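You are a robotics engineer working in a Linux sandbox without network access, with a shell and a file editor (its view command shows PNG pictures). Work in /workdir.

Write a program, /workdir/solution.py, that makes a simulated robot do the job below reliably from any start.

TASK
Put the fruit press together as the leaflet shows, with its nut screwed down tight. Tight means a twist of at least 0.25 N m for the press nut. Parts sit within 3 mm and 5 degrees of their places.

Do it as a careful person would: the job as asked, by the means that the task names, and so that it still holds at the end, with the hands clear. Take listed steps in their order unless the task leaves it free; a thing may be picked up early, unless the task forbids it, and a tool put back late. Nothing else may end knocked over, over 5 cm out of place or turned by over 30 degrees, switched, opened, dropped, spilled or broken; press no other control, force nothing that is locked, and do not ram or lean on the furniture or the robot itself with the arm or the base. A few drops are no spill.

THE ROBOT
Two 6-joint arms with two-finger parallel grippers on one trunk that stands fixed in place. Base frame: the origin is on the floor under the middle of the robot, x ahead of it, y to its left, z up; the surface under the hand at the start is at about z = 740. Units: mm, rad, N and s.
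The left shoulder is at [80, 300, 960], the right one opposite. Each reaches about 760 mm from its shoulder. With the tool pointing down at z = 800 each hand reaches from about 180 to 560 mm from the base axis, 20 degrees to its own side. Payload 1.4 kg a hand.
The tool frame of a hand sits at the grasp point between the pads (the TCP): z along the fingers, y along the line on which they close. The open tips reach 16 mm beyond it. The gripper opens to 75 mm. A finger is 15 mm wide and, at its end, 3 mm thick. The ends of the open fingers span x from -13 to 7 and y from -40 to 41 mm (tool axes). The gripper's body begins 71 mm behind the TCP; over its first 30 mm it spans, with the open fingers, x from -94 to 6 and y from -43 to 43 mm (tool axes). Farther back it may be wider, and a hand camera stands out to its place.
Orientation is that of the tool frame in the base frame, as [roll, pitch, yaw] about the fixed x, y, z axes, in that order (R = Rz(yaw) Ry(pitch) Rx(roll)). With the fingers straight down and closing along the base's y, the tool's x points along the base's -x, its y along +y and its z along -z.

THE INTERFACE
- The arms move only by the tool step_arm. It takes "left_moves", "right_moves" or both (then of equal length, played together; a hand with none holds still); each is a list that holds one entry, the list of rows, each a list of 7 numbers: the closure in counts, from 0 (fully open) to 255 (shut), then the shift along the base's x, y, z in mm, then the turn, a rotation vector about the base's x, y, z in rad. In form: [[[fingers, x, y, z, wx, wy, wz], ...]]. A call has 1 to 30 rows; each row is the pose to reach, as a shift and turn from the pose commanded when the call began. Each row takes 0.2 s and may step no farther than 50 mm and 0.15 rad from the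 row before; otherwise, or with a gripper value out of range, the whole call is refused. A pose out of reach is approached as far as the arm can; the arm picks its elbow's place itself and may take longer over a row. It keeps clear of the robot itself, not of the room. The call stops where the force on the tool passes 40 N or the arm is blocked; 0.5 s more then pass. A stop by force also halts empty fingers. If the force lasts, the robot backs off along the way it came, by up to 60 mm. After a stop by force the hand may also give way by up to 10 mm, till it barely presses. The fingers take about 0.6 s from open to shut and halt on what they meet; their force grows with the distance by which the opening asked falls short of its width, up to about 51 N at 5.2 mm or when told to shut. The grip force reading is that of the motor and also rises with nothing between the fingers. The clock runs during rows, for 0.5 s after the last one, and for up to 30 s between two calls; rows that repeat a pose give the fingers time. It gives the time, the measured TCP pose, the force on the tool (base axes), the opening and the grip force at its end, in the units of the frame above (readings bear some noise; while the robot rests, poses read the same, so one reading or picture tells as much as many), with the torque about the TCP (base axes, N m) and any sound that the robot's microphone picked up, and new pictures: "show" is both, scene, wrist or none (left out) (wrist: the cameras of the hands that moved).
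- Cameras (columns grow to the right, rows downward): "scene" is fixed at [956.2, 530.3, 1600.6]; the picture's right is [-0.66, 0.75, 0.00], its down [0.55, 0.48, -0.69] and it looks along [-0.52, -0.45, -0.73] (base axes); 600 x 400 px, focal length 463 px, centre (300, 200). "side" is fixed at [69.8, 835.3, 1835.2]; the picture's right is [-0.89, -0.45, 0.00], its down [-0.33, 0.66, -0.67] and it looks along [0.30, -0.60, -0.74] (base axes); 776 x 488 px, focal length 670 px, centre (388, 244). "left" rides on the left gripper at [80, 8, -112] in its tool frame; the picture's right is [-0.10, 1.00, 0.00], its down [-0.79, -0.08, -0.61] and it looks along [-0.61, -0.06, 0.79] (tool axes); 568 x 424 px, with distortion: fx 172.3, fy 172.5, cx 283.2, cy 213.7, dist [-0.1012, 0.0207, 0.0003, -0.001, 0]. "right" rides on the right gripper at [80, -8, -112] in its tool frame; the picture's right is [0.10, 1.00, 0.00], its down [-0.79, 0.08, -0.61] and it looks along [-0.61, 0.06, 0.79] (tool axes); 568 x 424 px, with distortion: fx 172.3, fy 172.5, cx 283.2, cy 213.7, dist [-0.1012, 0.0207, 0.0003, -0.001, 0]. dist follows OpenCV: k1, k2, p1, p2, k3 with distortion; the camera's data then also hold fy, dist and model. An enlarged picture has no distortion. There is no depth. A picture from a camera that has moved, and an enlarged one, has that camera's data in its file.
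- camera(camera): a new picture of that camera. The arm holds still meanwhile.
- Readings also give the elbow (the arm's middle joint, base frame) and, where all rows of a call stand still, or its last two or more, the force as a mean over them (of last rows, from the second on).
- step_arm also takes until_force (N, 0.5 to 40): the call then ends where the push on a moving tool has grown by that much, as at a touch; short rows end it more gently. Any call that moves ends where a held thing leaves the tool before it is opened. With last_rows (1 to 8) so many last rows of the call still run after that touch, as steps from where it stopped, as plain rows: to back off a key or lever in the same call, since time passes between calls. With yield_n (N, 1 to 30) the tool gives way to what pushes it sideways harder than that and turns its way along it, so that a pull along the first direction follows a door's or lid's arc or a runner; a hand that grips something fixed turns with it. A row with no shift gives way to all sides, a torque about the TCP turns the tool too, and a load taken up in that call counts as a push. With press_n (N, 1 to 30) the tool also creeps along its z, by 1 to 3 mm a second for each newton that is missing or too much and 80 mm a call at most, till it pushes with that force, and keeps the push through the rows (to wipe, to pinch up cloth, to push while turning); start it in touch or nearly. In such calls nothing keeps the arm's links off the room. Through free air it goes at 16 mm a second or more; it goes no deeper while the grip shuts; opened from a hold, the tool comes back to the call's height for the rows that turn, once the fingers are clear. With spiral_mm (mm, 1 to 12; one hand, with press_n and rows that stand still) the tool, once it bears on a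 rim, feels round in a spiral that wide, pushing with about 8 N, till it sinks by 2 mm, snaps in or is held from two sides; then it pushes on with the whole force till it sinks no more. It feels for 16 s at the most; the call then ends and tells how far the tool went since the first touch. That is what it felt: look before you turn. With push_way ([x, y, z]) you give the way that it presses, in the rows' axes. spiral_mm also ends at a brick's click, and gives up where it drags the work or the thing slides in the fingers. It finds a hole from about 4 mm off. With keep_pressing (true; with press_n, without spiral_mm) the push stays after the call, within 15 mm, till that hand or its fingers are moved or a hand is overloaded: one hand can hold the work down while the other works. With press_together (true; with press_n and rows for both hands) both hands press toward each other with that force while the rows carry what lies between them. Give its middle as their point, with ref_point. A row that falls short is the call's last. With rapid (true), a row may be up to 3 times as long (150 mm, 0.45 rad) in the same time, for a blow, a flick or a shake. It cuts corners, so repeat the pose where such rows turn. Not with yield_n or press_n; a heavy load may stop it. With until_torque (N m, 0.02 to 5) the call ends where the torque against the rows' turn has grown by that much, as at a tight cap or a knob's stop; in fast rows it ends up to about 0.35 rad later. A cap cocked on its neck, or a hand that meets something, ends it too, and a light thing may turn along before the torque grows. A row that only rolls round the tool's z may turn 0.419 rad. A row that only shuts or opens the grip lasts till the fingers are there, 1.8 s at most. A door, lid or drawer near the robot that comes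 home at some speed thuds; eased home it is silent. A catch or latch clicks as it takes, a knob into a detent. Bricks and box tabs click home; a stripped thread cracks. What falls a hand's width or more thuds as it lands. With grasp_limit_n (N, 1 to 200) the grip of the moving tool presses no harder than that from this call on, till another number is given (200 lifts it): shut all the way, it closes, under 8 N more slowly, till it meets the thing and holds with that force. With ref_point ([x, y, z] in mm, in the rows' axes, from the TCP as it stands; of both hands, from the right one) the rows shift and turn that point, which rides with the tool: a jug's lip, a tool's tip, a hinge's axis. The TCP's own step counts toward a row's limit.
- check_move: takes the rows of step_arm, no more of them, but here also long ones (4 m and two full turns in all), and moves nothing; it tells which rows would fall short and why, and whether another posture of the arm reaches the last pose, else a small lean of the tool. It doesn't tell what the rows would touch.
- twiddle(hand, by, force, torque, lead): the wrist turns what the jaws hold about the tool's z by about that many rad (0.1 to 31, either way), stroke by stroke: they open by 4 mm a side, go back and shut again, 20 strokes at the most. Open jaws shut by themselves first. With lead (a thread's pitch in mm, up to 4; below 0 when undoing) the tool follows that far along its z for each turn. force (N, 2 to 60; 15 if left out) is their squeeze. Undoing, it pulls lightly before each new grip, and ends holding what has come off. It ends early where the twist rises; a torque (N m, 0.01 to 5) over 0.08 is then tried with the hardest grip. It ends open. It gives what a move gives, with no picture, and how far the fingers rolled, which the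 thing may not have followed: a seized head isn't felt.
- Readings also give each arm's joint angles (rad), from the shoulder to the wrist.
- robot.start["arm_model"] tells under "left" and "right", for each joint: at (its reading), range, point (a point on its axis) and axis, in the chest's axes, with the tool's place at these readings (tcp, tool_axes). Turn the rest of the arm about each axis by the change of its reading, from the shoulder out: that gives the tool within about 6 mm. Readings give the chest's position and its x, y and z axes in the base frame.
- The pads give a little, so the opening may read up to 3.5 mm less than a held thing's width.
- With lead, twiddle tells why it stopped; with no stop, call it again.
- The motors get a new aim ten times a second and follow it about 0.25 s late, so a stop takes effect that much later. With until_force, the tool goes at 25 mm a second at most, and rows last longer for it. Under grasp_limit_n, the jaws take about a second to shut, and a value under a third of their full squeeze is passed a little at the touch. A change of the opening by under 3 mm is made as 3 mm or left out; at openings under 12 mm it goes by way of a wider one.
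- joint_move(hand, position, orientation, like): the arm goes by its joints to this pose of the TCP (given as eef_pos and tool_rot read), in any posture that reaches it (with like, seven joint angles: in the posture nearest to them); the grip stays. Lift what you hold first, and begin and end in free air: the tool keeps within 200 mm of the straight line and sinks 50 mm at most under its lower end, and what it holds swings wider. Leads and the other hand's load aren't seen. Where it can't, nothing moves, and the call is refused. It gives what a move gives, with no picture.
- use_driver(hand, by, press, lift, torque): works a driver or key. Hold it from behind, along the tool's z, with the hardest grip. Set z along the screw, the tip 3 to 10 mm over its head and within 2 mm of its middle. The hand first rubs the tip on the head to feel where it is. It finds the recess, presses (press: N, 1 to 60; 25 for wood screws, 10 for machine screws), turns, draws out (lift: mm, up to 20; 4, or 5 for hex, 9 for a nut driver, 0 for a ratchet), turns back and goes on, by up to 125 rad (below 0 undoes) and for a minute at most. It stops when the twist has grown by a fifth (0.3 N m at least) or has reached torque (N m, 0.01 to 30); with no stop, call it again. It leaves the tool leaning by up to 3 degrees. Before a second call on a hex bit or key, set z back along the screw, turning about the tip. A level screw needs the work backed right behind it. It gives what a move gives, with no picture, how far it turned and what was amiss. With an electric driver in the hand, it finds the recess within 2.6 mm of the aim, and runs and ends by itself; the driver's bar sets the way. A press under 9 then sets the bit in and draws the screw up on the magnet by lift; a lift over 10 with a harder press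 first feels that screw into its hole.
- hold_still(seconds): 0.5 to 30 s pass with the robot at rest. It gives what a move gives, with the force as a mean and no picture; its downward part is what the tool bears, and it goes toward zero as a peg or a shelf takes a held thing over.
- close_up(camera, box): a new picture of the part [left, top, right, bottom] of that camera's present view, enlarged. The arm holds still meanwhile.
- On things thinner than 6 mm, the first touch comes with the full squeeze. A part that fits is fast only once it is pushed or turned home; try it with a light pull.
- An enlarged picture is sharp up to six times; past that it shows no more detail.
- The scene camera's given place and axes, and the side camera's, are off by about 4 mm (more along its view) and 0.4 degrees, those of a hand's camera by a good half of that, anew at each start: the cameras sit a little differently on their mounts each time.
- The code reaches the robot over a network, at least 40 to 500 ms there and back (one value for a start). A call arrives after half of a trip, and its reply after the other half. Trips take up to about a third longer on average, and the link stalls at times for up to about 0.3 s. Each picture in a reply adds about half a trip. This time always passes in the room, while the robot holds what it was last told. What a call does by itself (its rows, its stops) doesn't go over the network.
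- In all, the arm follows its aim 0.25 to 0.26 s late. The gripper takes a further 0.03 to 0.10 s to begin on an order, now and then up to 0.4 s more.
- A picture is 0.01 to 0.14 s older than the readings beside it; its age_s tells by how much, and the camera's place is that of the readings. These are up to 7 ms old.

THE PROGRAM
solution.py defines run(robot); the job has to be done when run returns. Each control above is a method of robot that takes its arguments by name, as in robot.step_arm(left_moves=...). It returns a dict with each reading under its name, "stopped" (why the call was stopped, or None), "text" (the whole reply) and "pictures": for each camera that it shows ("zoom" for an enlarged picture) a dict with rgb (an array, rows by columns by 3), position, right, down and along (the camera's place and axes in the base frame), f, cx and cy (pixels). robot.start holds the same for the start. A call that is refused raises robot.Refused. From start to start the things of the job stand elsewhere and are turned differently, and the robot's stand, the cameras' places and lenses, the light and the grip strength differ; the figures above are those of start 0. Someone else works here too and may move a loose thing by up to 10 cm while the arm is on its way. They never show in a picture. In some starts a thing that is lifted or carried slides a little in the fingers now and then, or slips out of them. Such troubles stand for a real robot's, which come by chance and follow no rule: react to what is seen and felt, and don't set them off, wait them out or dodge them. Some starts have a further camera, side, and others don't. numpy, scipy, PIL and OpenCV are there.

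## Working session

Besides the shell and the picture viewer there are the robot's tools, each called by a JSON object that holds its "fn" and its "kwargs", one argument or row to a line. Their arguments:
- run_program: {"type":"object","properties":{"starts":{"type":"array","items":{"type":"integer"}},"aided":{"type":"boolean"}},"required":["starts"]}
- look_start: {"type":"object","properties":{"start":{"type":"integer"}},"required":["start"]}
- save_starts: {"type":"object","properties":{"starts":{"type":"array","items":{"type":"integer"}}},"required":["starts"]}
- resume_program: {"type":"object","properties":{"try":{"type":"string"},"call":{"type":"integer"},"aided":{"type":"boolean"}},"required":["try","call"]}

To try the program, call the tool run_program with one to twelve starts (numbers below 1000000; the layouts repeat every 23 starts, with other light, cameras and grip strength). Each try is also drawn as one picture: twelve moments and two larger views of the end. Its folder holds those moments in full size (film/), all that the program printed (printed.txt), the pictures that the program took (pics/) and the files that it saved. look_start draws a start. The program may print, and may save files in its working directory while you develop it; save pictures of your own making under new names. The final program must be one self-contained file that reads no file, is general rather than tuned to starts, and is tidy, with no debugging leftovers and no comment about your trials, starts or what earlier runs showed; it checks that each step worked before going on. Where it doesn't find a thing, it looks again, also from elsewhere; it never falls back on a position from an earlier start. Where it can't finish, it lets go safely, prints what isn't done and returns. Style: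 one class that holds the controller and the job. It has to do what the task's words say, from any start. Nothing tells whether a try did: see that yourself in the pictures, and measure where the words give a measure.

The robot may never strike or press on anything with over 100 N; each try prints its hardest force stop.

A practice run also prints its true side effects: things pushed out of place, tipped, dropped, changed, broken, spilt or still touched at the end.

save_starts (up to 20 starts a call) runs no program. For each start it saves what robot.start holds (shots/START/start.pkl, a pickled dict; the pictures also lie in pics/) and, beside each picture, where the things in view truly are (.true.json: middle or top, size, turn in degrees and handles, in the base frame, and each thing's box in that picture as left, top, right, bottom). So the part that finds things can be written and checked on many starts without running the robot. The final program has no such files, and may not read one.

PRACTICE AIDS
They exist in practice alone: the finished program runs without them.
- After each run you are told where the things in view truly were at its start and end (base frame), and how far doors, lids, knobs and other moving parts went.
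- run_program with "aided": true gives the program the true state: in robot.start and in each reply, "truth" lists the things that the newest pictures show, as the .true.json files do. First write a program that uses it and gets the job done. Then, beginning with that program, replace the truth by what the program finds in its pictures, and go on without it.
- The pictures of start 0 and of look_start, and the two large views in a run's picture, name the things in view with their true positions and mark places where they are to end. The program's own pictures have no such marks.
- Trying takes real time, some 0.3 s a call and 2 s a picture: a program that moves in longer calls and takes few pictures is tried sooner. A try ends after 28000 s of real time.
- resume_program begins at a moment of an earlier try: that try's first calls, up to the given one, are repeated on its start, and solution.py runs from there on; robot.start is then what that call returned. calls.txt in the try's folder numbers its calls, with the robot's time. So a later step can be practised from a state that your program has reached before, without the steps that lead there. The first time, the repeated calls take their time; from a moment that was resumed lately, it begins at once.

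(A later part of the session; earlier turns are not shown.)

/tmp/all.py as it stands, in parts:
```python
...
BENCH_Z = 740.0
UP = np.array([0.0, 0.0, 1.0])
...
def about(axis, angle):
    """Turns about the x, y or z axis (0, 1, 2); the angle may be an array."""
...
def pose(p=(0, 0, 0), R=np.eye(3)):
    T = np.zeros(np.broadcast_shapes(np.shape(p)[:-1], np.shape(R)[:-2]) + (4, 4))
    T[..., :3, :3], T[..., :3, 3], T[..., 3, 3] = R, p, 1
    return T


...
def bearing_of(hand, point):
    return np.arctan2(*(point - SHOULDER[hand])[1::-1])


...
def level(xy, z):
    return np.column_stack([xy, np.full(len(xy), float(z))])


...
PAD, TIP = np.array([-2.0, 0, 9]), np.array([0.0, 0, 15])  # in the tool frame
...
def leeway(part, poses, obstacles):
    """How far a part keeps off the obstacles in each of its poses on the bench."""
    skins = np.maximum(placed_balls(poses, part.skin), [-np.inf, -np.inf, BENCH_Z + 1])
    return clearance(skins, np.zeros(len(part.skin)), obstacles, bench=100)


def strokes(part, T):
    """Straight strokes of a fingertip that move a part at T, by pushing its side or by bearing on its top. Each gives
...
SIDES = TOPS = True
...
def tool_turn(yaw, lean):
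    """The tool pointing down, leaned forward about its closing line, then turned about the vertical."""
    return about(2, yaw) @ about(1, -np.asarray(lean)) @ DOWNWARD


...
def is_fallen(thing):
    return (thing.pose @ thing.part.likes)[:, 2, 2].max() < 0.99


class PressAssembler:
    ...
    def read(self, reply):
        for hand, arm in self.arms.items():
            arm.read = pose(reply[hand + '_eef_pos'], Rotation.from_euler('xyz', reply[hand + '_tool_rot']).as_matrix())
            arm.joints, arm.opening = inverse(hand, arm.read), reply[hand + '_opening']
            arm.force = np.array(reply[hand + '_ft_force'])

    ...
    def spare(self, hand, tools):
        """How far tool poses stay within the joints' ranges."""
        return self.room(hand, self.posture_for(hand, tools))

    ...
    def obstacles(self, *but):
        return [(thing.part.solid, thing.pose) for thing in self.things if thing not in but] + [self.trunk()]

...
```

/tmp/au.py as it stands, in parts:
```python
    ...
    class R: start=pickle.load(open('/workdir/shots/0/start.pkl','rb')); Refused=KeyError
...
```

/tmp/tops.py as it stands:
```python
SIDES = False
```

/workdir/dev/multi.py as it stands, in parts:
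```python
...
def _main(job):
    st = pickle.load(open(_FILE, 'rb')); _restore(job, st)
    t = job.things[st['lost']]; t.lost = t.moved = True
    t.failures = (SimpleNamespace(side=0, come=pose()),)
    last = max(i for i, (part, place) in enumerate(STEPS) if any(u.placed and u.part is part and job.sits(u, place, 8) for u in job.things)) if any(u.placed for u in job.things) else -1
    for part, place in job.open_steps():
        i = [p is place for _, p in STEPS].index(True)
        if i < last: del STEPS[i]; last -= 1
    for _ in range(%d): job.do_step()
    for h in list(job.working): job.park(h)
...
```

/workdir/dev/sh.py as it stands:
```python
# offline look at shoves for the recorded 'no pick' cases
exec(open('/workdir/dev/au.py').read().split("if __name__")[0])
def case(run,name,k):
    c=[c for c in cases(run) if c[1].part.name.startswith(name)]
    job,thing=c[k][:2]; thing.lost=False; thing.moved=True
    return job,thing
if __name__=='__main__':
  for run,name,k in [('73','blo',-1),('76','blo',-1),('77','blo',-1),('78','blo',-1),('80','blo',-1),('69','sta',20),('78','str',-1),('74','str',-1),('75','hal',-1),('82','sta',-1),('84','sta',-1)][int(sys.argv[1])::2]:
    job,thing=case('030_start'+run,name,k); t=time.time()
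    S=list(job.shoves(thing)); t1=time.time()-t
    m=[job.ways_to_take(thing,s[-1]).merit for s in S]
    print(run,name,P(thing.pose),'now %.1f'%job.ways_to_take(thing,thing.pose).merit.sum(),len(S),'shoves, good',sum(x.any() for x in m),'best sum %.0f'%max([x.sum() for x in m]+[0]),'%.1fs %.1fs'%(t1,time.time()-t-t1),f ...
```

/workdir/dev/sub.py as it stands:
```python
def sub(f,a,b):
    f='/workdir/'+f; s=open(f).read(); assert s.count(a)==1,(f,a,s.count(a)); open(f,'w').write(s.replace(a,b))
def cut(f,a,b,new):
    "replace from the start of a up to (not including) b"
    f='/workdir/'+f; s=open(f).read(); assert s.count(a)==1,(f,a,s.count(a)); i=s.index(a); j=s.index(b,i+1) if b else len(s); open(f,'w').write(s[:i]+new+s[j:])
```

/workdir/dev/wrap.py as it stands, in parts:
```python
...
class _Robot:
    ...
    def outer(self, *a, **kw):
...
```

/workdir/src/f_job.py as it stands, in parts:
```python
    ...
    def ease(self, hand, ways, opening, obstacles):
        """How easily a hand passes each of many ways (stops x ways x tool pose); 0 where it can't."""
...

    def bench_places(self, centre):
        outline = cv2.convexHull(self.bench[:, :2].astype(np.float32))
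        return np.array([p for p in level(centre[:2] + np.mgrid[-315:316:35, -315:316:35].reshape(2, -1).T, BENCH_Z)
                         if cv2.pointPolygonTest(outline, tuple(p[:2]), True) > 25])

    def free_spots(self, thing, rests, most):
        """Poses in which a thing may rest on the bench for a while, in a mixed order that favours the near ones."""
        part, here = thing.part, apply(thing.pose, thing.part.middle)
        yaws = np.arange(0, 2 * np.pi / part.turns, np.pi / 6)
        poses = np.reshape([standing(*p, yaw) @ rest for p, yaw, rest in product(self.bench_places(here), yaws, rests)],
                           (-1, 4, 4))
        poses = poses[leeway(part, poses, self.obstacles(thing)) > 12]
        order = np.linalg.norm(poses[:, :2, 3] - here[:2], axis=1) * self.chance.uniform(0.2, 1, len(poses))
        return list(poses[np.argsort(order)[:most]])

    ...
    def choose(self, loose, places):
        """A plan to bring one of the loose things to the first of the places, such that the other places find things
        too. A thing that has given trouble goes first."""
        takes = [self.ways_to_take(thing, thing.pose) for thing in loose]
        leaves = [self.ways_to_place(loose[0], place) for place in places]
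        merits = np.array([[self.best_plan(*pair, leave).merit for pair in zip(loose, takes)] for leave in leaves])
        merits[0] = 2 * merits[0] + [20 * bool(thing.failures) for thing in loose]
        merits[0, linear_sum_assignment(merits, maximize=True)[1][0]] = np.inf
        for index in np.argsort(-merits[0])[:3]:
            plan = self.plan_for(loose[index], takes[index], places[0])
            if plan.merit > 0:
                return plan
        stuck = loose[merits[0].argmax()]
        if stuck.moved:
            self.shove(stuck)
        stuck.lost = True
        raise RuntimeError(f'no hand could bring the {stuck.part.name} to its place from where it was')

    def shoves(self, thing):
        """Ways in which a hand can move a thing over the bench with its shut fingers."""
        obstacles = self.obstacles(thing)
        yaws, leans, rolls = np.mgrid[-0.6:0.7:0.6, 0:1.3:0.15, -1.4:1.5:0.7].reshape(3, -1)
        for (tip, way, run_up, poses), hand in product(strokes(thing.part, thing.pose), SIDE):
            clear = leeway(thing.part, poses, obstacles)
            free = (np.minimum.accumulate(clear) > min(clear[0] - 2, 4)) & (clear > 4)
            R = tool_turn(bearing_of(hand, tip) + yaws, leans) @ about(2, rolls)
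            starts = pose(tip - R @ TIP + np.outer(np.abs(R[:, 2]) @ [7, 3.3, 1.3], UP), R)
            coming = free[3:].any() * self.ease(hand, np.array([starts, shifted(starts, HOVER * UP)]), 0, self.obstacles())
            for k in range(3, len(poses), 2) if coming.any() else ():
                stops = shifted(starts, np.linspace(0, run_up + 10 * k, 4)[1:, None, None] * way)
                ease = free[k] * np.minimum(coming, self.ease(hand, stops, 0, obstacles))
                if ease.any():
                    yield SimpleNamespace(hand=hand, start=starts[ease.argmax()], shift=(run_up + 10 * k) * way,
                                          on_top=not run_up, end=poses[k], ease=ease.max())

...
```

```bash
cd /workdir; cut -c1-230 runs/032_start77/log.txt | grep -v "fit BASE" | head -60; echo; cut -c1-230 runs/031_start78/log.txt | grep -v "fit BASE" | head -40
```

```text
   0.0     0  === STEP 3 after call 211
   0.0     0  do_step
   0.0     0   hunt block[687.1 -357.0 740.0 y79.1 t8.4] [0.0 25.5 67.0 y90.0 t0.0]
   0.0     0    travel right [577.0 -398.7 1002.6 y-153.1 t142.8]
 481.2     3     . call 212 r 16 miss [-0.68 -1.55  1.6 ] F [-2.5  1.2 -1.4] open 74.9
 481.2     5    travel right [593.4 -238.2 977.0 y128.9 t131.3]
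 486.2     8     . call 214 r 16 miss [-0.69  1.03 -5.21] F [2.9 0.1 0.9] open 74.9
 486.2    16    make_out block (v1 v2 v3) True [687.3 -394.3 739.6 y83.8 t0.4] truth [([748.0, -127.0, 752.0], 168.0, 90), ([687.0, -394.0, 773.0], -96.0, 0)]
 486.2    17    fit BLOCK (v1 v2 v3) sup 0.80 n 447 [0.0 -0.0 -0.0 | -0.0 -0.0 -0.1] [687.4 -394.3 739.6 y83.7 t0.4] TRUE-EST [-0.21  0.16  0.4 ] yaw -96.0 tilt 0
 486.2    17   choose (block[780.1 -131.9 750.5 y-102.9 t90.0] block[687.3 -394.3 739.6 y83.8 t0.4]) ([0.0 25.5 67.0 y90.0 t0.0] [0.0 -25.5 67.0 y-90.0 t0.0])
 486.2    17    -> {block right merit 3.78 w24/38 lean 50 pad [  0. -23.  53.] [687.3 -394.3 739.6 y83.8 t0.4] -> [132.6 -244.9 0.0 y29.9 t0.0] RELAY}
 486.2    17   take {block right merit 3.78 w24/38 lean 50 pad [  0. -23.  53.] [687.3 -394.3 739.6 y83.8 t0.4] -> [132.6 -244.9 0.0 y29.9 t0.0] RELAY}
 486.2    17    travel right [701.8 -395.5 836.9 y174.1 t129.7]
 497.5    27     . call 217 r 15 miss [-0.17 -3.14  2.66] F [ 0.4 -0.2  0.3] open 37.8
 497.5    28    fit BLOCK (v4) sup 0.71 n 122 [0.8 -1.0 -0.8 | -0.2 -0.5 0.4] [688.2 -395.3 738.8 y84.2 t0.9] TRUE-EST [-0.7   0.99  1.19] yaw -96.0 tilt 0
 499.5    29    . call 219 r 2 miss [0.6  1.   2.18] F [-0.9 -0.2  0.3] open 37.8
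 501.3    31    . call 220 r 4 miss [-0.84  0.63 -1.34] F [-1.   0.7  1.3] open 37.8
 504.5    36    . call 222 r 4 miss [ 0.43  1.1  -1.93] F [-2.1  0.  -2.5] open 23.4
 504.5    36   put {block right merit 3.78 w24/38 lean 50 pad [  0. -23.  53.] [687.3 -394.3 739.6 y83.8 t0.4] -> [132.6 -244.9 0.0 y29.9 t0.0] RELAY}
 504.5    36    travel right [659.7 -407.2 824.5 y120.0 t130.0]
 508.1    40     . call 223 r 13 miss [2.99 1.6  3.15] F [-6.1  0.2 -0.6] open 23.4
 508.1    40    examine_hold right True
 508.1    41     fit BLOCK (v5) sup 0.60 n 68 [0.5 -1.4 0.7 | -0.6 -0.2 0.4] [655.6 -393.9 768.8 y30.4 t1.2] TRUE-EST [-0.06  1.61  0.17] yaw -150.0 tilt 1
 508.1    41     fit BLOCK (v5) sup 0.70 n 60 [-1.4 0.8 2.4 | 0.1 0.8 0.4] [653.8 -391.8 770.6 y30.4 t0.2] TRUE-EST [ 1.21 -0.14 -1.56] yaw -150.0 tilt 1
 508.1    41     fit BLOCK (v5) sup 0.61 n 68 [0.5 -1.4 0.7 | -0.7 -0.3 0.4] [655.7 -394.0 768.9 y30.4 t1.2] TRUE-EST [-0.07  1.62  0.15] yaw -150.0 tilt 1
 510.2    43    . call 225 r 2 miss [0.65 0.33 0.45] F [-7.4 -0.5 -0.6] open 23.4
 511.4    44    . call 226 r 1 miss [0.13 0.39 0.96] F [-1.4  0.8  0.2] open 23.4
 512.9    46    . call 227 r 3 miss [ 2.91 -0.6   4.14] F [-5.8 -0.8  0.5] open 23.4
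 512.9    46    leave right
 514.0    48     . call 228 r 1 miss [-0.11  0.25  2.75] F [-8.7 -0.1  0.2] open 23.4
 517.0    50     . call 230 r 3 miss [-0.49  1.3  -3.93] F [ 0.8  0.7 -0.2] open 33.5
 517.0    50   choose (block[780.1 -131.9 750.5 y-102.9 t90.0] block[652.2 -394.2 740.0 y30.0 t0.0]) ([0.0 25.5 67.0 y90.0 t0.0] [0.0 -25.5 67.0 y-90.0 t0.0])
 517.0    51    -> {block right merit 3.78 w24/38 lean 40 pad [ 0. 34. 53.] [652.2 -394.2 740.0 y30.0 t0.0] -> [0.0 25.5 67.0 y90.0 t0.0]}
 517.0    51   take {block right merit 3.78 w24/38 lean 40 pad [ 0. 34. 53.] [652.2 -394.2 740.0 y30.0 t0.0] -> [0.0 25.5 67.0 y90.0 t0.0]}
 517.0    51    travel right [631.5 -358.4 838.4 y120.0 t140.0]
 519.8    53     . call 231 r 6 miss [-0.58  0.18  3.59] F [-2.3 -0.3  0.4] open 38.2
 519.8    54    fit BLOCK (v6) sup 0.77 n 122 [4.4 0.0 -0.3 | -1.2 -0.6 -0.3] [656.6 -394.1 739.7 y29.7 t1.3] TRUE-EST [-0.23  1.46  0.28] yaw -150.0 tilt 0
 521.8    55    . call 233 r 2 miss [ 0.62 -0.45  2.14] F [-0.9 -0.2  0.3] open 38.2
 523.5    56    . call 234 r 4 miss [-1.16 -0.68 -1.07] F [-1.  -0.2  0.1] open 38.2
 524.8    57    . call 235 r 1 miss [ 0.4  -0.59  0.99] F [-4.4 -0.5 -0.3] open 38.2
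 528.1    61    . call 237 r 4 miss [-0.01 -0.06 -2.85] F [-2.8 -0.3 -1.7] open 23.4
 528.1    61   put {block right merit 3.78 w24/38 lean 40 pad [ 0. 34. 53.] [652.2 -394.2 740.0 y30.0 t0.0] -> [0.0 25.5 67.0 y90.0 t0.0]}
 528.1    61    travel right [478.4 -116.1 900.7 y-179.9 t140.0]
 533.6    67     . call 238 r 22 miss [1.21 0.38 0.9 ] F [ 0.6 -0.5  1.9] open 23.4
 533.6    67    examine_hold right True
 533.6    71     fit BLOCK (v7 v8) sup 0.72 n 170 [-2.3 0.2 1.0 | 0.7 1.2 -0.2] [518.0 -115.9 842.6 y89.7 t1.5] TRUE-EST [ 1.22 -0.67 -0.59] yaw -90.0 tilt 1
 533.6    71     fit BLOCK (v7 v8) sup 0.72 n 172 [-2.5 0.2 1.1 | 0.8 1.4 -0.3] [517.9 -115.9 842.7 y89.7 t1.6] TRUE-EST [ 1.31 -0.63 -0.7 ] yaw -90.0 tilt 1
 533.6    71     fit BLOCK (v7 v8) sup 0.73 n 173 [-2.5 0.2 1.1 | 0.7 1.4 -0.3] [517.8 -115.9 842.7 y89.7 t1.6] TRUE-EST [ 1.31 -0.62 -0.71] yaw -90.0 tilt 1
 537.0    74    . call 241 r 3 miss [ 0.96 -1.03 -1.26] F [ 0.1 -0.1  0.3] open 23.4
 538.1    76    . call 242 r 1 miss [ 0.24  0.32 -0.17] F [ 1.4  0.8 -0.9] open 23.4
 538.1    76    lower right [519.2 -124.0 807.0 y90.1 t0.0] 12.00
 539.6    79     . call 243 r 3 miss [2.52 1.83 3.38] F [0.1 0.7 3.4] open 23.4
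 539.6    79     -> True
 540.7    80    . call 244 r 1 miss [1.9  2.   0.66] F [-1.  -0.9 -1.9] open 23.4
 541.8    83    . call 245 r 1 miss [1.83 1.89 0.66] F [ 1.2  0.7 -2.7] open 23.4
 542.9    85    . call 246 r 1 miss [1.81 0.6  0.52] F [ 0.7 -0.2 -1.7] open 23.4
 544.0    87    . call 247 r 1 miss [1.54 0.45 0.59] F [ 1.4  0.6 -1.8] open 23.4
 545.1    89    . call 248 r 1 miss [0.91 0.32 0.25] F [-1.  -0.6 -1.1] open 23.4
 545.1    89    leave right
 546.2    91     . call 249 r 1 miss [0.13 0.02 0.01] F [-1.6  0.3 -1.2] open 23.4

   0.0     0  === STEP 0 after call 51
   0.0     0  do_step
   0.0     0   hunt strainer[410.6 -30.9 740.0 y1.2 t1.4] [-115.4 0.0 45.0 y0.0 t0.0]
   0.0     0    travel right [400.9 -76.3 1025.3 y-96.9 t159.9]
 132.4     3     . call 52 r 14 miss [ 1.17 -1.37  2.19] F [0.  0.5 0.5] open 75.0
 132.4     5    travel right [368.4 -16.0 1025.3 y171.5 t159.9]
 136.4     8     . call 54 r 14 miss [-0.28  0.23 -2.26] F [1.8 2.  2.1] open 75.0
 136.4    14    make_out strainer (v1 v2 v3) True [380.6 -2.4 742.4 y-12.2 t89.5] truth []
 136.4    14    fit STRAINER (v1 v2 v3) sup 0.82 n 104 [-0.1 -0.0 0.2 | -0.1 -0.2 0.0] [380.6 -2.4 742.6 y-13.1 t89.3] 
 136.4    15   choose (strainer[380.6 -2.4 742.4 y-12.2 t89.5]) ([-115.4 0.0 45.0 y0.0 t0.0])
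 136.4    15    shove strainer[380.6 -2.4 742.4 y-12.2 t89.5]
 136.4    15     shove_for strainer[380.6 -2.4 742.4 y-12.2 t89.5]
 136.4    20      -> {hand=right start=[383.6 3.5 762.8 y-126.3 t145.6] shift=[-77.78  77.78   0.  ] on_top=True end=[302.8 75.4 742.4 y-12.2 t89.5] ease=3.20}
 136.4    20     travel right [383.6 3.5 802.8 y-126.3 t145.6]
 149.9    30      . call 57 r 17 miss [-1.63  0.92 -0.09] F [1.  0.1 0.9] open 0.0
 149.9    32     fit STRAINER (v4) sup 0.80 n 66 [-1.8 2.7 0.9 | -0.6 -1.3 -0.2] [378.9 0.3 743.4 y-20.3 t88.2] 
 151.6    33     . call 59 r 4 miss [ 1.37 -0.   -0.36] F [0.3 1.4 0.6] open 0.0
 152.6    34     . call 60 r 2 miss [-4.12 -4.05 -3.84] F [0.3 0.2 3.8] open 0.0
 156.0    38     . call 61 r 14 miss [ -8.68 -11.11 -14.37] F [-0.6 -1.8  0.4] open 0.0
 157.4    40     ROBOT step_arm None ['heard: thud, thud, thud, thud']
 157.4    40     . call 62 r 4 miss [ 0.51 -0.46 -0.65] F [ 0.9  0.1 -1.4] open 0.0
 157.4    40    TROUBLE no hand could bring the strainer to its place from where it was
 157.4    40   free_hands
 160.1    43    . call 64 r 4 miss [-0.46 -0.87 -1.87] F [-0.1 -0.7 -1.2] open 9.9
 160.1    43   audit
 160.1    43   hunt strainer[302.8 75.4 742.4 y-12.2 t89.5] [-115.4 0.0 45.0 y0.0 t0.0]
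 160.1    43    travel left [318.7 60.6 1024.6 y-170.6 t159.9]
 160.1    43     park right
 168.0    50      . call 66 r 32 miss [ 0.57 -0.69  1.62] F [ 1.6 -1.   1. ] open 9.9
 173.4    55     . call 67 l 24 miss [ 1.43 -1.24 -3.79] F [ 2.  -1.6  0.5] open 75.0
 173.4    57    travel left [349.4 120.8 1024.6 y97.7 t159.9]
 177.3    60     . call 69 l 14 miss [-0.65  0.98  2.02] F [ 0.8 -1.8  0.9] open 75.0
 177.3    67    make_out strainer (v5 v6 v7) False [303.0 75.5 742.4 y-12.2 t89.5] truth []
 177.3    67    travel left [338.7 84.3 1028.2 y143.5 t165.7]
 183.5    70     . call 72 l 9 miss [-0.87 -0.55 -3.17] F [-1.3  0.3 -1.4] open 75.0
 183.5    77    make_out strainer (v5 v6 v7 v8 v9) False [303.0 75.5 742.4 y-12.2 t89.5] truth []
 183.5    77    travel left [280.1 66.9 1075.4 y-179.7 t148.5]
 191.8    83     . call 75 l 10 miss [-0.63 -1.48  2.5 ] F [ 0.7  0.4 -0.8] open 75.0
 191.8    84    travel left [352.7 199.7 1075.4 y116.1 t148.5]
 196.3    88     . call 77 l 17 miss [-0.3   1.76  0.51] F [ 1.2 -0.7  1.2] open 75.0
```

```bash
cd /workdir; cat > /tmp/e11.py <<'X'
exec(open('/workdir/dev/sub.py').read())
cut('src/f_job.py', "    def bench_places(self", "    def free_spots(self", '''    def inland(self, points):
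        """How far points lie within the area in which the things stood at the start, which is safe from the edges."""
        outline = cv2.convexHull(self.bench[:, :2].astype(np.float32))
        return np.array([cv2.pointPolygonTest(outline, tuple(point[:2]), True) for point in points])

    def bench_places(self, centre):
        places = level(centre[:2] + np.mgrid[-315:316:35, -315:316:35].reshape(2, -1).T, BENCH_Z)
        return places[self.inland(places) > 25]

''')
sub('src/f_job.py', '''            clear = leeway(thing.part, poses, obstacles)
            free = (np.minimum.accumulate(clear) > min(clear[0] - 2, 4)) & (clear > 4)
''', '''            clear, inland = leeway(thing.part, poses, obstacles), self.inland((poses @ pose(thing.part.middle))[:, :3, 3])
            free = (np.minimum.accumulate(clear) > min(clear[0] - 2, 4)) & (clear > 4) & (inland > min(inland[0], 20))
''')
X
python /tmp/e11.py; python dev/multi.py 2 030_start73:BLOCK:1 030_start77:BLOCK:1 030_start78:STRAINER:0 030_start75:PLATE:1 030_start80:BLOCK:1 +/tmp/tops.py
```

```text
2254 solution.py
030_start73 call 322 322 671.2 s close_up
030_start77 call 211 211 476.8 s close_up
030_start78 call 51 51 128.8 s close_up
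030_start75 call 100 100 204.4 s close_up
030_start80 call 211 211 439.7 s close_up
```

{"fn": "resume_program", "kwargs": {
  "try": "030_start77",
  "call": 211
}}

```text
start 77: the program ran to its end; ended at 798 s after 148 calls; force stops 0; side effects: none; picture: runs/033_start77/film.png
truly, at the start (base frame, mm): oak stave middle [520.0, 177.0, 798.0], turned -99.0 degrees; oak stave middle [514.0, 135.0, 798.0], turned -99.0 degrees; oak stave middle [508.0, 94.0, 798.0], turned -99.0 degrees; oak stave middle [502.0, 52.0, 798.0], turned -99.0 degrees; oak stave middle [495.0, 10.0, 798.0], turned -99.0 degrees; oak stave middle [505.0, -290.0, 798.0], turned -83.0 degrees; oak stave middle [510.0, -332.0, 798.0], turned -83.0 degrees; oak stave middle [516.0, -373.0, 798.0], turned -83.0 degrees; oak stave middle [521.0, -415.0, 798.0], turned -83.0 degrees; oak stave middle [527.0, -456.0, 798.0], turned -83.0 degrees; steel hoop middle [741.0, 164.0, 751.0], turned -110.0 degrees; half plate middle [411.0, -334.0, 761.0], turned -84.0 degrees; press block middle [632.0, -319.0, 773.0], turned -117.0 degrees; half plate middle [421.0, -480.0, 761.0], turned -83.0 degrees; press block middle [663.0, -404.0, 773.0], turned -101.0 degrees; thrust collar middle [379.0, -97.0, 748.0], turned -98.0 degrees
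truly, at the end (base frame, mm): oak stave middle [520.0, 177.0, 798.0], turned -99.0 degrees; oak stave middle [514.0, 135.0, 798.0], turned -99.0 degrees; oak stave middle [508.0, 94.0, 798.0], turned -99.0 degrees; oak stave middle [502.0, 52.0, 798.0], turned -99.0 degrees; oak stave middle [495.0, 10.0, 798.0], turned -99.0 degrees; oak stave middle [505.0, -290.0, 798.0], turned -83.0 degrees; oak stave middle [510.0, -332.0, 798.0], turned -83.0 degrees; oak stave middle [516.0, -373.0, 798.0], turned -83.0 degrees; oak stave middle [521.0, -415.0, 798.0], turned -83.0 degrees; oak stave middle [527.0, -456.0, 798.0], turned -83.0 degrees; steel hoop middle [741.0, 164.0, 751.0], turned -110.0 degrees; half plate middle [550.0, -149.0, 806.0], turned -90.0 degrees; press block middle [748.0, -127.0, 752.0], turned 168.0 degrees; half plate middle [491.0, -150.0, 806.0], turned 90.0 degrees; press block middle [521.0, -125.0, 840.0], turned -89.0 degrees; thrust collar middle [379.0, -97.0, 748.0], turned -98.0 degrees
no hand could bring the block to its place from where it was; trying again
no hand could bring the block to its place from where it was; trying again
no hand could bring the block to its place from where it was; trying again
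no hand could bring the block to its place from where it was; trying again
no hand could bring the block to its place from where it was; trying again
no hand could bring the block to its place from where it was; trying again
no hand could bring the block to its place from where it was; trying again
no hand could bring the block to its place from where it was; trying again
6, in outer
    try: r = inner(self, *a, **kw)
             ~~~~~^^^^^^^^^^^^^^^^
  File "solution.py", line 1658, in choose
    raise RuntimeError(f'no hand could bring the {stuck.part.name} to its place from where it was')
RuntimeError: no hand could bring the block to its place from where it was
```

```bash
cd /workdir; grep -A14 -m2 "shove block" runs/033_start77/log.txt | cut -c1-200 | head -30
cat > /tmp/t6.py <<'X'
exec(open('/workdir/dev/sh.py').read().split("\nif __name__")[0])
job,thing=case('030_start77','blo',-1); part=thing.part; obstacles=job.obstacles(thing); SIDES=False
yaws, leans, rolls = np.mgrid[-0.6:0.7:0.6, 0:1.3:0.15, -1.4:1.5:0.7].reshape(3, -1)
for tip,way,_,poses in strokes(part,thing.pose):
    hand='right'; R = tool_turn(bearing_of(hand, tip) + yaws, leans) @ about(2, rolls)
    starts = pose(tip - R @ TIP + np.outer(np.abs(R[:, 2]) @ [7, 3.3, 1.3], UP), R)
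    print(tip,way,leeway(part,poses,obstacles).round()[::3],job.inland((poses @ pose(thing.part.middle))[:, :3, 3]).round()[::3],(job.spare(hand,starts)>0.03).sum(),(job.ease(hand,starts[None],0,obstacles)>0).sum(),(job.ease(hand,starts[None],0,job.obstacles())>0).sum())
X
python /tmp/t6.py
```

```text
[ 768.44 -125.82  764.83] [1. 0. 0.] [30. 30. 30. 30. 30.] [  12.  -17.  -46.  -76. -105.] 11 2 2
[ 766.82 -117.66  764.82] [0.92 0.38 0.  ] [30. 30. 30. 30. 30.] [ 12. -13. -37. -62. -87.] 10 1 1
[ 762.2  -110.74  764.8 ] [0.71 0.71 0.  ] [30. 30. 30. 30. 30.] [ 12.  -4. -21. -38. -54.] 14 2 2
[ 755.28 -106.12  764.75] [0.38 0.92 0.  ] [30. 30. 30. 30. 30.] [ 12.   7.   1.  -5. -11.] 16 1 1
[ 747.12 -104.5   764.7 ] [0. 1. 0.] [30. 30. 30. 30. 30.] [12. 18. 24. 30. 36.] 18 1 1
[ 738.96 -106.12  764.64] [-0.38  0.92  0.  ] [30. 30. 30. 30. 30.] [12. 29. 46. 62. 79.] 24 2 2
[ 732.05 -110.74  764.59] [-0.71  0.71  0.  ] [30. 30. 20. 23. 21.] [ 12.  37.  62.  87. 112.] 26 2 2
[ 727.42 -117.66  764.56] [-0.92  0.38  0.  ] [30. 30.  5.  7. 10.] [ 12.  42.  71. 101. 130.] 27 2 2
[ 725.8  -125.82  764.54] [-1.  0.  0.] [30. 30.  0. -6. -1.] [ 12.  42.  71. 101. 130.] 36 5 5
[ 727.42 -133.98  764.55] [-0.92 -0.38  0.  ] [30. 30.  8. -1. -8.] [ 12.  37.  62.  87. 112.] 37 6 6
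[ 732.05 -140.9   764.57] [-0.71 -0.71  0.  ] [30. 30. 21.  8.  1.] [12. 29. 46. 62. 79.] 29 4 4
[ 738.96 -145.52  764.62] [-0.38 -0.92  0.  ] [30. 30. 30. 30. 30.] [12. 18. 24. 30. 36.] 27 2 2
[ 747.12 -147.14  764.67] [-0. -1.  0.] [30. 30. 30. 30. 30.] [ 12.   6.   1.  -5. -11.] 24 2 2
[ 755.28 -145.52  764.73] [ 0.38 -0.92  0.  ] [30. 30. 30. 30. 30.] [ 12.  -4. -21. -38. -54.] 20 2 2
[ 762.2  -140.9   764.78] [ 0.71 -0.71  0.  ] [30. 30. 30. 30. 30.] [ 12. -13. -38. -63. -87.] 16 2 2
[ 766.82 -133.98  764.81] [ 0.92 -0.38  0.  ] [30. 30. 30. 30. 30.] [  12.  -17.  -46.  -76. -105.] 15 2 2
```

```bash
cd /workdir; grep -A8 "choose" runs/033_start77/log.txt | cut -c1-200 | sed -n 20,50p
```

```text
--
 561.4    89   choose (block[780.1 -131.8 750.5 y-102.9 t90.0]) ([0.0 -25.5 67.0 y-90.0 t0.0])
 561.4    89    TROUBLE no hand could bring the block to its place from where it was
 561.4    89   free_hands
 567.0    91    . call 265 r 3 miss [-0.89 -0.3  -0.1 ] F [ 0.1  0.2 -0.8] open 43.3
 567.0    91   audit
 567.0    91    travel right [487.1 -196.5 1014.6 y-116.0 t154.2]
 571.8    94     . call 266 r 18 miss [ 0.69 -1.61 -3.08] F [-5.2 -0.2 -2.7] open 74.9
 571.8    95    fit BASE (v11) sup 0.69 n 1069 [-0.3 0.4 0.1 | 0.1 0.1 -0.1] [518.9 -149.1 740.1 y0.0 t0.1] 
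 571.8    95    travel right [456.5 -107.2 1008.0 y152.3 t148.5]
--
 587.7   114   choose (block[779.3 -132.9 752.0 y12.4 t90.3]) ([0.0 -25.5 67.0 y-90.0 t0.0])
 587.7   115    TROUBLE no hand could bring the block to its place from where it was
 587.7   115   free_hands
 598.4   123    . call 277 r 4 miss [ 0.01 -0.55 -3.72] F [-3.3 -1.9 -0.5] open 74.9
 598.4   123   audit
 598.4   123    travel right [487.1 -196.5 1014.6 y-116.0 t154.2]
 602.5   126     . call 278 r 15 miss [-0.7  -1.06  1.  ] F [-1.9 -0.3 -1.5] open 74.9
 602.5   128    fit BASE (v17) sup 0.70 n 1061 [-1.0 2.0 0.2 | 0.2 0.1 0.1] [518.3 -147.5 740.2 y0.2 t0.2] 
 602.5   128    travel right [456.5 -107.2 1008.0 y152.3 t148.5]
--
 618.3   151   choose (block[779.3 -132.8 751.9 y17.0 t90.3]) ([0.0 -25.5 67.0 y-90.0 t0.0])
 618.3   152    TROUBLE no hand could bring the block to its place from where it was
 618.3   152   free_hands
 629.2   157    . call 289 r 3 miss [-0.65 -0.5  -2.91] F [-3.8 -2.8 -1.7] open 74.9
 629.2   157   audit
 629.2   157    travel right [487.0 -196.6 1014.6 y-116.0 t154.2]
 633.3   160     . call 290 r 15 miss [-1.31  0.45  1.03] F [-3.8  0.6 -2.4] open 74.9
 633.3   161    fit BASE (v23) sup 0.69 n 1085 [0.5 2.0 0.6 | 0.2 -0.1 0.1] [519.7 -147.6 740.6 y0.2 t0.2] 
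 633.3   161    travel right [456.4 -107.3 1008.0 y152.3 t148.5]
--
```

```bash
cd /workdir; sed -i 's/        if stuck.moved:/        if stuck.failures:/' src/f_job.py; python - <<'X'
exec(open('/workdir/dev/sub.py').read())
sub('dev/multi.py', "    t.failures = (SimpleNamespace(side=0, come=pose()),)\n", "    for u in job.things:\n        if u is t or is_fallen(u): u.moved, u.failures = True, (SimpleNamespace(side=0, come=pose()),)\n")
X
python dev/multi.py 1 030_start73:BLOCK:1 030_start77:BLOCK:2 030_start78:STRAINER:0 030_start75:PLATE:1 030_start80:BLOCK:2 +/tmp/tops.py;  python dev/multi.py 2 030_start73:BLOCK:1 030_start77:BLOCK:1 030_start78:STRAINER:0 030_start75:PLATE:1 030_start80:BLOCK:1 +/tmp/tops.py
```

```text
2255 solution.py
030_start73 call 322 322 671.2 s close_up
030_start77 call 263 263 567.6 s close_up
030_start78 call 51 51 128.8 s close_up
030_start75 call 100 100 204.4 s close_up
030_start80 call 296 296 589.2 s close_up
2255 solution.py
030_start73 call 322 322 671.2 s close_up
030_start77 call 211 211 476.8 s close_up
030_start78 call 51 51 128.8 s close_up
030_start75 call 100 100 204.4 s close_up
030_start80 call 211 211 439.7 s close_up
```

{"fn": "resume_program", "kwargs": {
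  "try": "030_start77",
  "call": 211
}}

```text
start 77: the program ran to its end; ended at 938 s after 201 calls; force stops 0; side effects: none; picture: runs/034_start77/film.png
truly, at the start (base frame, mm): oak stave middle [520.0, 177.0, 798.0], turned -99.0 degrees; oak stave middle [514.0, 135.0, 798.0], turned -99.0 degrees; oak stave middle [508.0, 94.0, 798.0], turned -99.0 degrees; oak stave middle [502.0, 52.0, 798.0], turned -99.0 degrees; oak stave middle [495.0, 10.0, 798.0], turned -99.0 degrees; oak stave middle [505.0, -290.0, 798.0], turned -83.0 degrees; oak stave middle [510.0, -332.0, 798.0], turned -83.0 degrees; oak stave middle [516.0, -373.0, 798.0], turned -83.0 degrees; oak stave middle [521.0, -415.0, 798.0], turned -83.0 degrees; oak stave middle [527.0, -456.0, 798.0], turned -83.0 degrees; steel hoop middle [741.0, 164.0, 751.0], turned -110.0 degrees; half plate middle [411.0, -334.0, 761.0], turned -84.0 degrees; press block middle [632.0, -319.0, 773.0], turned -117.0 degrees; half plate middle [421.0, -480.0, 761.0], turned -83.0 degrees; press block middle [663.0, -404.0, 773.0], turned -101.0 degrees; thrust collar middle [379.0, -97.0, 748.0], turned -98.0 degrees
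truly, at the end (base frame, mm): oak stave middle [520.0, 177.0, 798.0], turned -99.0 degrees; oak stave middle [514.0, 135.0, 798.0], turned -99.0 degrees; oak stave middle [508.0, 94.0, 798.0], turned -99.0 degrees; oak stave middle [502.0, 52.0, 798.0], turned -99.0 degrees; oak stave middle [495.0, 10.0, 798.0], turned -99.0 degrees; oak stave middle [505.0, -290.0, 798.0], turned -83.0 degrees; oak stave middle [510.0, -332.0, 798.0], turned -83.0 degrees; oak stave middle [516.0, -373.0, 798.0], turned -83.0 degrees; oak stave middle [521.0, -415.0, 798.0], turned -83.0 degrees; oak stave middle [527.0, -456.0, 798.0], turned -83.0 degrees; steel hoop middle [741.0, 164.0, 751.0], turned -110.0 degrees; half plate middle [550.0, -149.0, 806.0], turned -90.0 degrees; press block middle [743.0, -135.0, 752.0], turned -119.0 degrees; half plate middle [491.0, -150.0, 806.0], turned 90.0 degrees; press block middle [521.0, -124.0, 840.0], turned -89.0 degrees; thrust collar middle [379.0, -97.0, 748.0], turned -98.0 degrees
no hand could bring the block to its place from where it was; trying again
no hand could bring the block to its place from where it was; trying again
no hand could bring the block to its place from where it was; trying again
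no hand could bring the block to its place from where it was; trying again
no hand could bring the block to its place from where it was; trying again
no hand could bring the block to its place from where it was; trying again
no hand could bring the block to its place from where it was; trying again
no hand could bring the block to its place from where it was; trying again
6, in outer
    try: r = inner(self, *a, **kw)
             ~~~~~^^^^^^^^^^^^^^^^
  File "solution.py", line 1658, in choose
    raise RuntimeError(f'no hand could bring the {stuck.part.name} to its place from where it was')
RuntimeError: no hand could bring the block to its place from where it was
```

```bash
cd /workdir; awk '/ shove block/{f=1} /TROUBLE/{f=0} f||/make_out/' runs/034_start77/log.txt | grep -v "shove_for" | cut -c1-190 | head -64; ls runs/034_start77/film | head -20
```

```text
 486.1    17    make_out block (v1 v2 v3) True [687.2 -394.6 739.7 y83.6 t0.4] truth []
 547.0    99    shove block[780.1 -131.8 750.5 y-102.9 t90.0]
 547.0   100      -> {hand=right start=[730.8 -154.3 777.9 y-73.3 t119.8] shift=[-26.79 -64.67   0.  ] on_top=True end=[753.3 -196.5 750.5 y-102.9 t90.0] ease=3.25}
 547.0   100     travel right [730.8 -154.3 817.9 y-73.3 t119.8]
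 555.4   106      . call 254 r 22 miss [-1.74 -1.09 -3.39] F [-3.6 -0.5  0.8] open 0.0
 555.4   107     fit BLOCK (v11) sup 0.74 n 136 [-0.7 0.1 -0.2 | -0.2 0.7 0.1] [779.3 -131.7 750.3 y-38.2 t89.4] 
 557.8   109     . call 256 r 4 miss [-3.57 -0.25 -6.28] F [-5.9  0.   1.2] open 0.0
 558.9   110     . call 257 r 1 miss [ 0.41 -1.33 -0.97] F [0.7 0.  0. ] open 0.0
 560.4   111     . call 258 r 2 miss [-2.95 -1.23 -3.33] F [-1.9 -0.6  4.7] open 0.0
 563.1   115     . call 259 r 9 miss [-13.71   2.82 -24.93] F [ 4.   1.6 -0.2] open 0.0
 564.8   116     . call 260 r 4 miss [ 1.7  -0.63  0.54] F [ 2.5  0.4 -1.1] open 0.0
 587.1   147    make_out block (v15 v16 v17) True [778.9 -133.6 751.8 y40.8 t90.3] truth []
 587.1   147    shove block[778.9 -133.6 751.8 y40.8 t90.3]
 587.1   148      -> {hand=right start=[729.6 -155.9 779.0 y-73.4 t119.8] shift=[-19.13 -46.19   0.  ] on_top=True end=[759.8 -179.8 751.8 y40.8 t90.3] ease=3.24}
 587.1   148     travel right [729.6 -155.9 819.0 y-73.4 t119.8]
 598.9   157      . call 273 r 18 miss [-0.11 -0.8  -0.19] F [ 4.1  0.3 -0.8] open 0.0
 598.9   158     fit BLOCK (v18) sup 0.75 n 136 [-0.4 0.9 -0.9 | 0.0 0.8 0.3] [778.5 -132.7 750.9 y136.7 t89.6] 
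 601.2   161     . call 275 r 4 miss [-2.66 -0.58 -3.73] F [-7.1 -1.4  1.1] open 0.0
 602.4   162     . call 276 r 1 miss [ 0.89 -0.44  2.3 ] F [0.8 0.9 0.1] open 0.0
 604.2   164     . call 277 r 3 miss [-1.95 -0.39 -3.98] F [-3.8 -0.7  3.5] open 0.0
 606.6   166     . call 278 r 7 miss [-12.77   1.81 -25.37] F [ 1.6  0.4 -1.1] open 0.0
 608.3   167     . call 279 r 4 miss [2.31 0.25 1.87] F [ 2.5 -0.6 -1. ] open 0.0
 631.0   195    make_out block (v22 v23 v24) True [778.0 -135.7 751.8 y42.9 t90.3] truth []
 631.0   196    shove block[778.0 -135.7 751.8 y42.9 t90.3]
 631.0   196      -> {hand=right start=[728.8 -157.9 779.1 y-73.6 t119.8] shift=[-34.44 -83.15   0.  ] on_top=True end=[743.6 -218.8 751.8 y42.9 t90.3] ease=3.24}
 631.0   196     travel right [728.8 -157.9 819.1 y-73.6 t119.8]
 643.1   203      . call 292 r 20 miss [-0.75 -2.83 -0.46] F [-2.6  0.4  1.6] open 0.0
 643.1   204     fit BLOCK (v25) sup 0.76 n 136 [-0.2 -0.1 -1.7 | 0.0 0.7 0.3] [777.9 -135.7 750.0 y141.2 t89.6] 
 645.5   206     . call 294 r 4 miss [-3.09  0.57 -2.27] F [-5.5 -0.4  2.3] open 0.0
 646.7   207     . call 295 r 1 miss [-0.54  0.03 -2.53] F [-8.5 -0.8  2.1] open 0.0
 648.0   208     . call 296 r 1 miss [-2.26  1.85 -3.61] F [-4.5  0.   5.5] open 0.0
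 651.4   210     . call 297 r 12 miss [-13.12   4.12 -25.19] F [ 2.5  0.6 -0.2] open 0.0
 653.1   211     . call 298 r 4 miss [ 1.92 -1.31  0.07] F [ 2.7 -0.1 -1.9] open 0.0
 676.8   238    make_out block (v29 v30 v31) True [777.6 -136.2 752.0 y46.9 t90.2] truth []
 676.8   238    shove block[777.6 -136.2 752.0 y46.9 t90.2]
 676.8   239      -> {hand=right start=[728.3 -158.5 779.3 y-73.6 t119.8] shift=[ -49.75 -120.1     0.  ] on_top=True end=[727.8 -256.3 752.0 y46.9 t90.2] ease=3.24}
 676.8   239     travel right [728.3 -158.5 819.3 y-73.6 t119.8]
 688.1   244      . call 311 r 18 miss [ 1.14 -4.2   0.61] F [-1.4 -0.3  0.9] open 0.0
 688.1   245     fit BLOCK (v32) sup 0.75 n 136 [0.3 0.2 -1.7 | 0.1 0.7 0.3] [777.8 -136.0 750.4 y130.3 t89.6] 
 690.5   247     . call 313 r 4 miss [0.53 1.37 0.09] F [2.2 0.5 0.2] open 0.0
 692.0   249     . call 314 r 2 miss [-2.31 -0.66 -3.64] F [ 2.4 -0.1  3.6] open 0.0
 696.3   253     . call 315 r 17 miss [-15.4    3.6  -25.35] F [ 3.1  0.7 -0.9] open 0.0
 698.0   254     . call 316 r 4 miss [0.68 2.02 1.11] F [ 1.3 -0.1 -1.8] open 0.0
 721.9   284    make_out block (v36 v37 v38) True [777.1 -137.4 752.2 y25.7 t90.3] truth []
 721.9   285    shove block[777.1 -137.4 752.2 y25.7 t90.3]
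 721.9   286      -> {hand=right start=[721.8 -154.1 780.8 y-79.1 t128.4] shift=[-63.64 -63.64   0.  ] on_top=True end=[713.4 -201.0 752.2 y25.7 t90.3] ease=2.42}
 721.9   286     travel right [721.8 -154.1 820.8 y-79.1 t128.4]
 734.7   293      . call 329 r 19 miss [ 0.79 -1.84  2.33] F [2.2 0.3 1. ] open 0.0
 734.7   294     fit BLOCK (v39) sup 0.76 n 136 [0.6 1.5 -0.7 | 0.3 0.7 0.6] [777.7 -135.9 751.5 y126.9 t89.6] 
 737.1   296     . call 331 r 4 miss [-2.12  1.38 -1.64] F [-5.4 -0.9  1.2] open 0.0
 738.2   296     . call 332 r 1 miss [-1.58  0.62 -3.68] F [-0.4  0.8  0.7] open 0.0
 739.3   298     . call 333 r 1 miss [ 0.01 -0.59 -0.09] F [-4.8 -1.1  0.6] open 0.0
 740.9   299     . call 334 r 2 miss [-3.06 -0.93 -3.89] F [-0.8  0.1  4.6] open 0.0
 744.0   302     . call 335 r 11 miss [ -9.05  -5.74 -19.1 ] F [ 4.9 -0.5  0.3] open 0.0
 745.7   303     . call 336 r 4 miss [-1.35 -0.32 -3.52] F [-0.5  0.9 -1. ] open 0.0
 770.4   334    make_out block (v43 v44 v45) True [777.4 -136.8 751.6 y28.2 t90.3] truth []
 770.4   335    shove block[777.4 -136.8 751.6 y28.2 t90.3]
 770.4   336      -> {hand=right start=[728.1 -159.0 779.0 y-73.7 t119.8] shift=[ -49.75 -120.1     0.  ] on_top=True end=[727.7 -256.9 751.6 y28.2 t90.3] ease=3.24}
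 770.4   336     travel right [728.1 -159.0 819.0 y-73.7 t119.8]
 784.0   342      . call 349 r 22 miss [ 0.05 -2.73  1.19] F [0.6 0.1 0.9] open 0.0
 784.0   344     fit BLOCK (v46) sup 0.75 n 136 [-0.2 1.0 -1.0 | 0.3 0.7 0.5] [777.3 -135.8 750.6 y126.8 t89.5] 
 786.6   346     . call 351 r 4 miss [-1.5  -1.25 -2.45] F [ 2.6 -0.5 -0.2] open 0.0
 787.9   347     . call 352 r 1 miss [ 0.26 -0.5  -1.01] F [ 7.1  1.  -1.1] open 0.0
 789.4   348     . call 353 r 2 miss [-3.92 -1.25 -3.86] F [-2.6 -0.4  4.5] open 0.0
00_476s.png
01_502s.png
02_531s.png
03_599s.png
04_631s.png
05_665s.png
06_701s.png
07_738s.png
08_784s.png
09_880s.png
10_927s.png
11_938s.png
```

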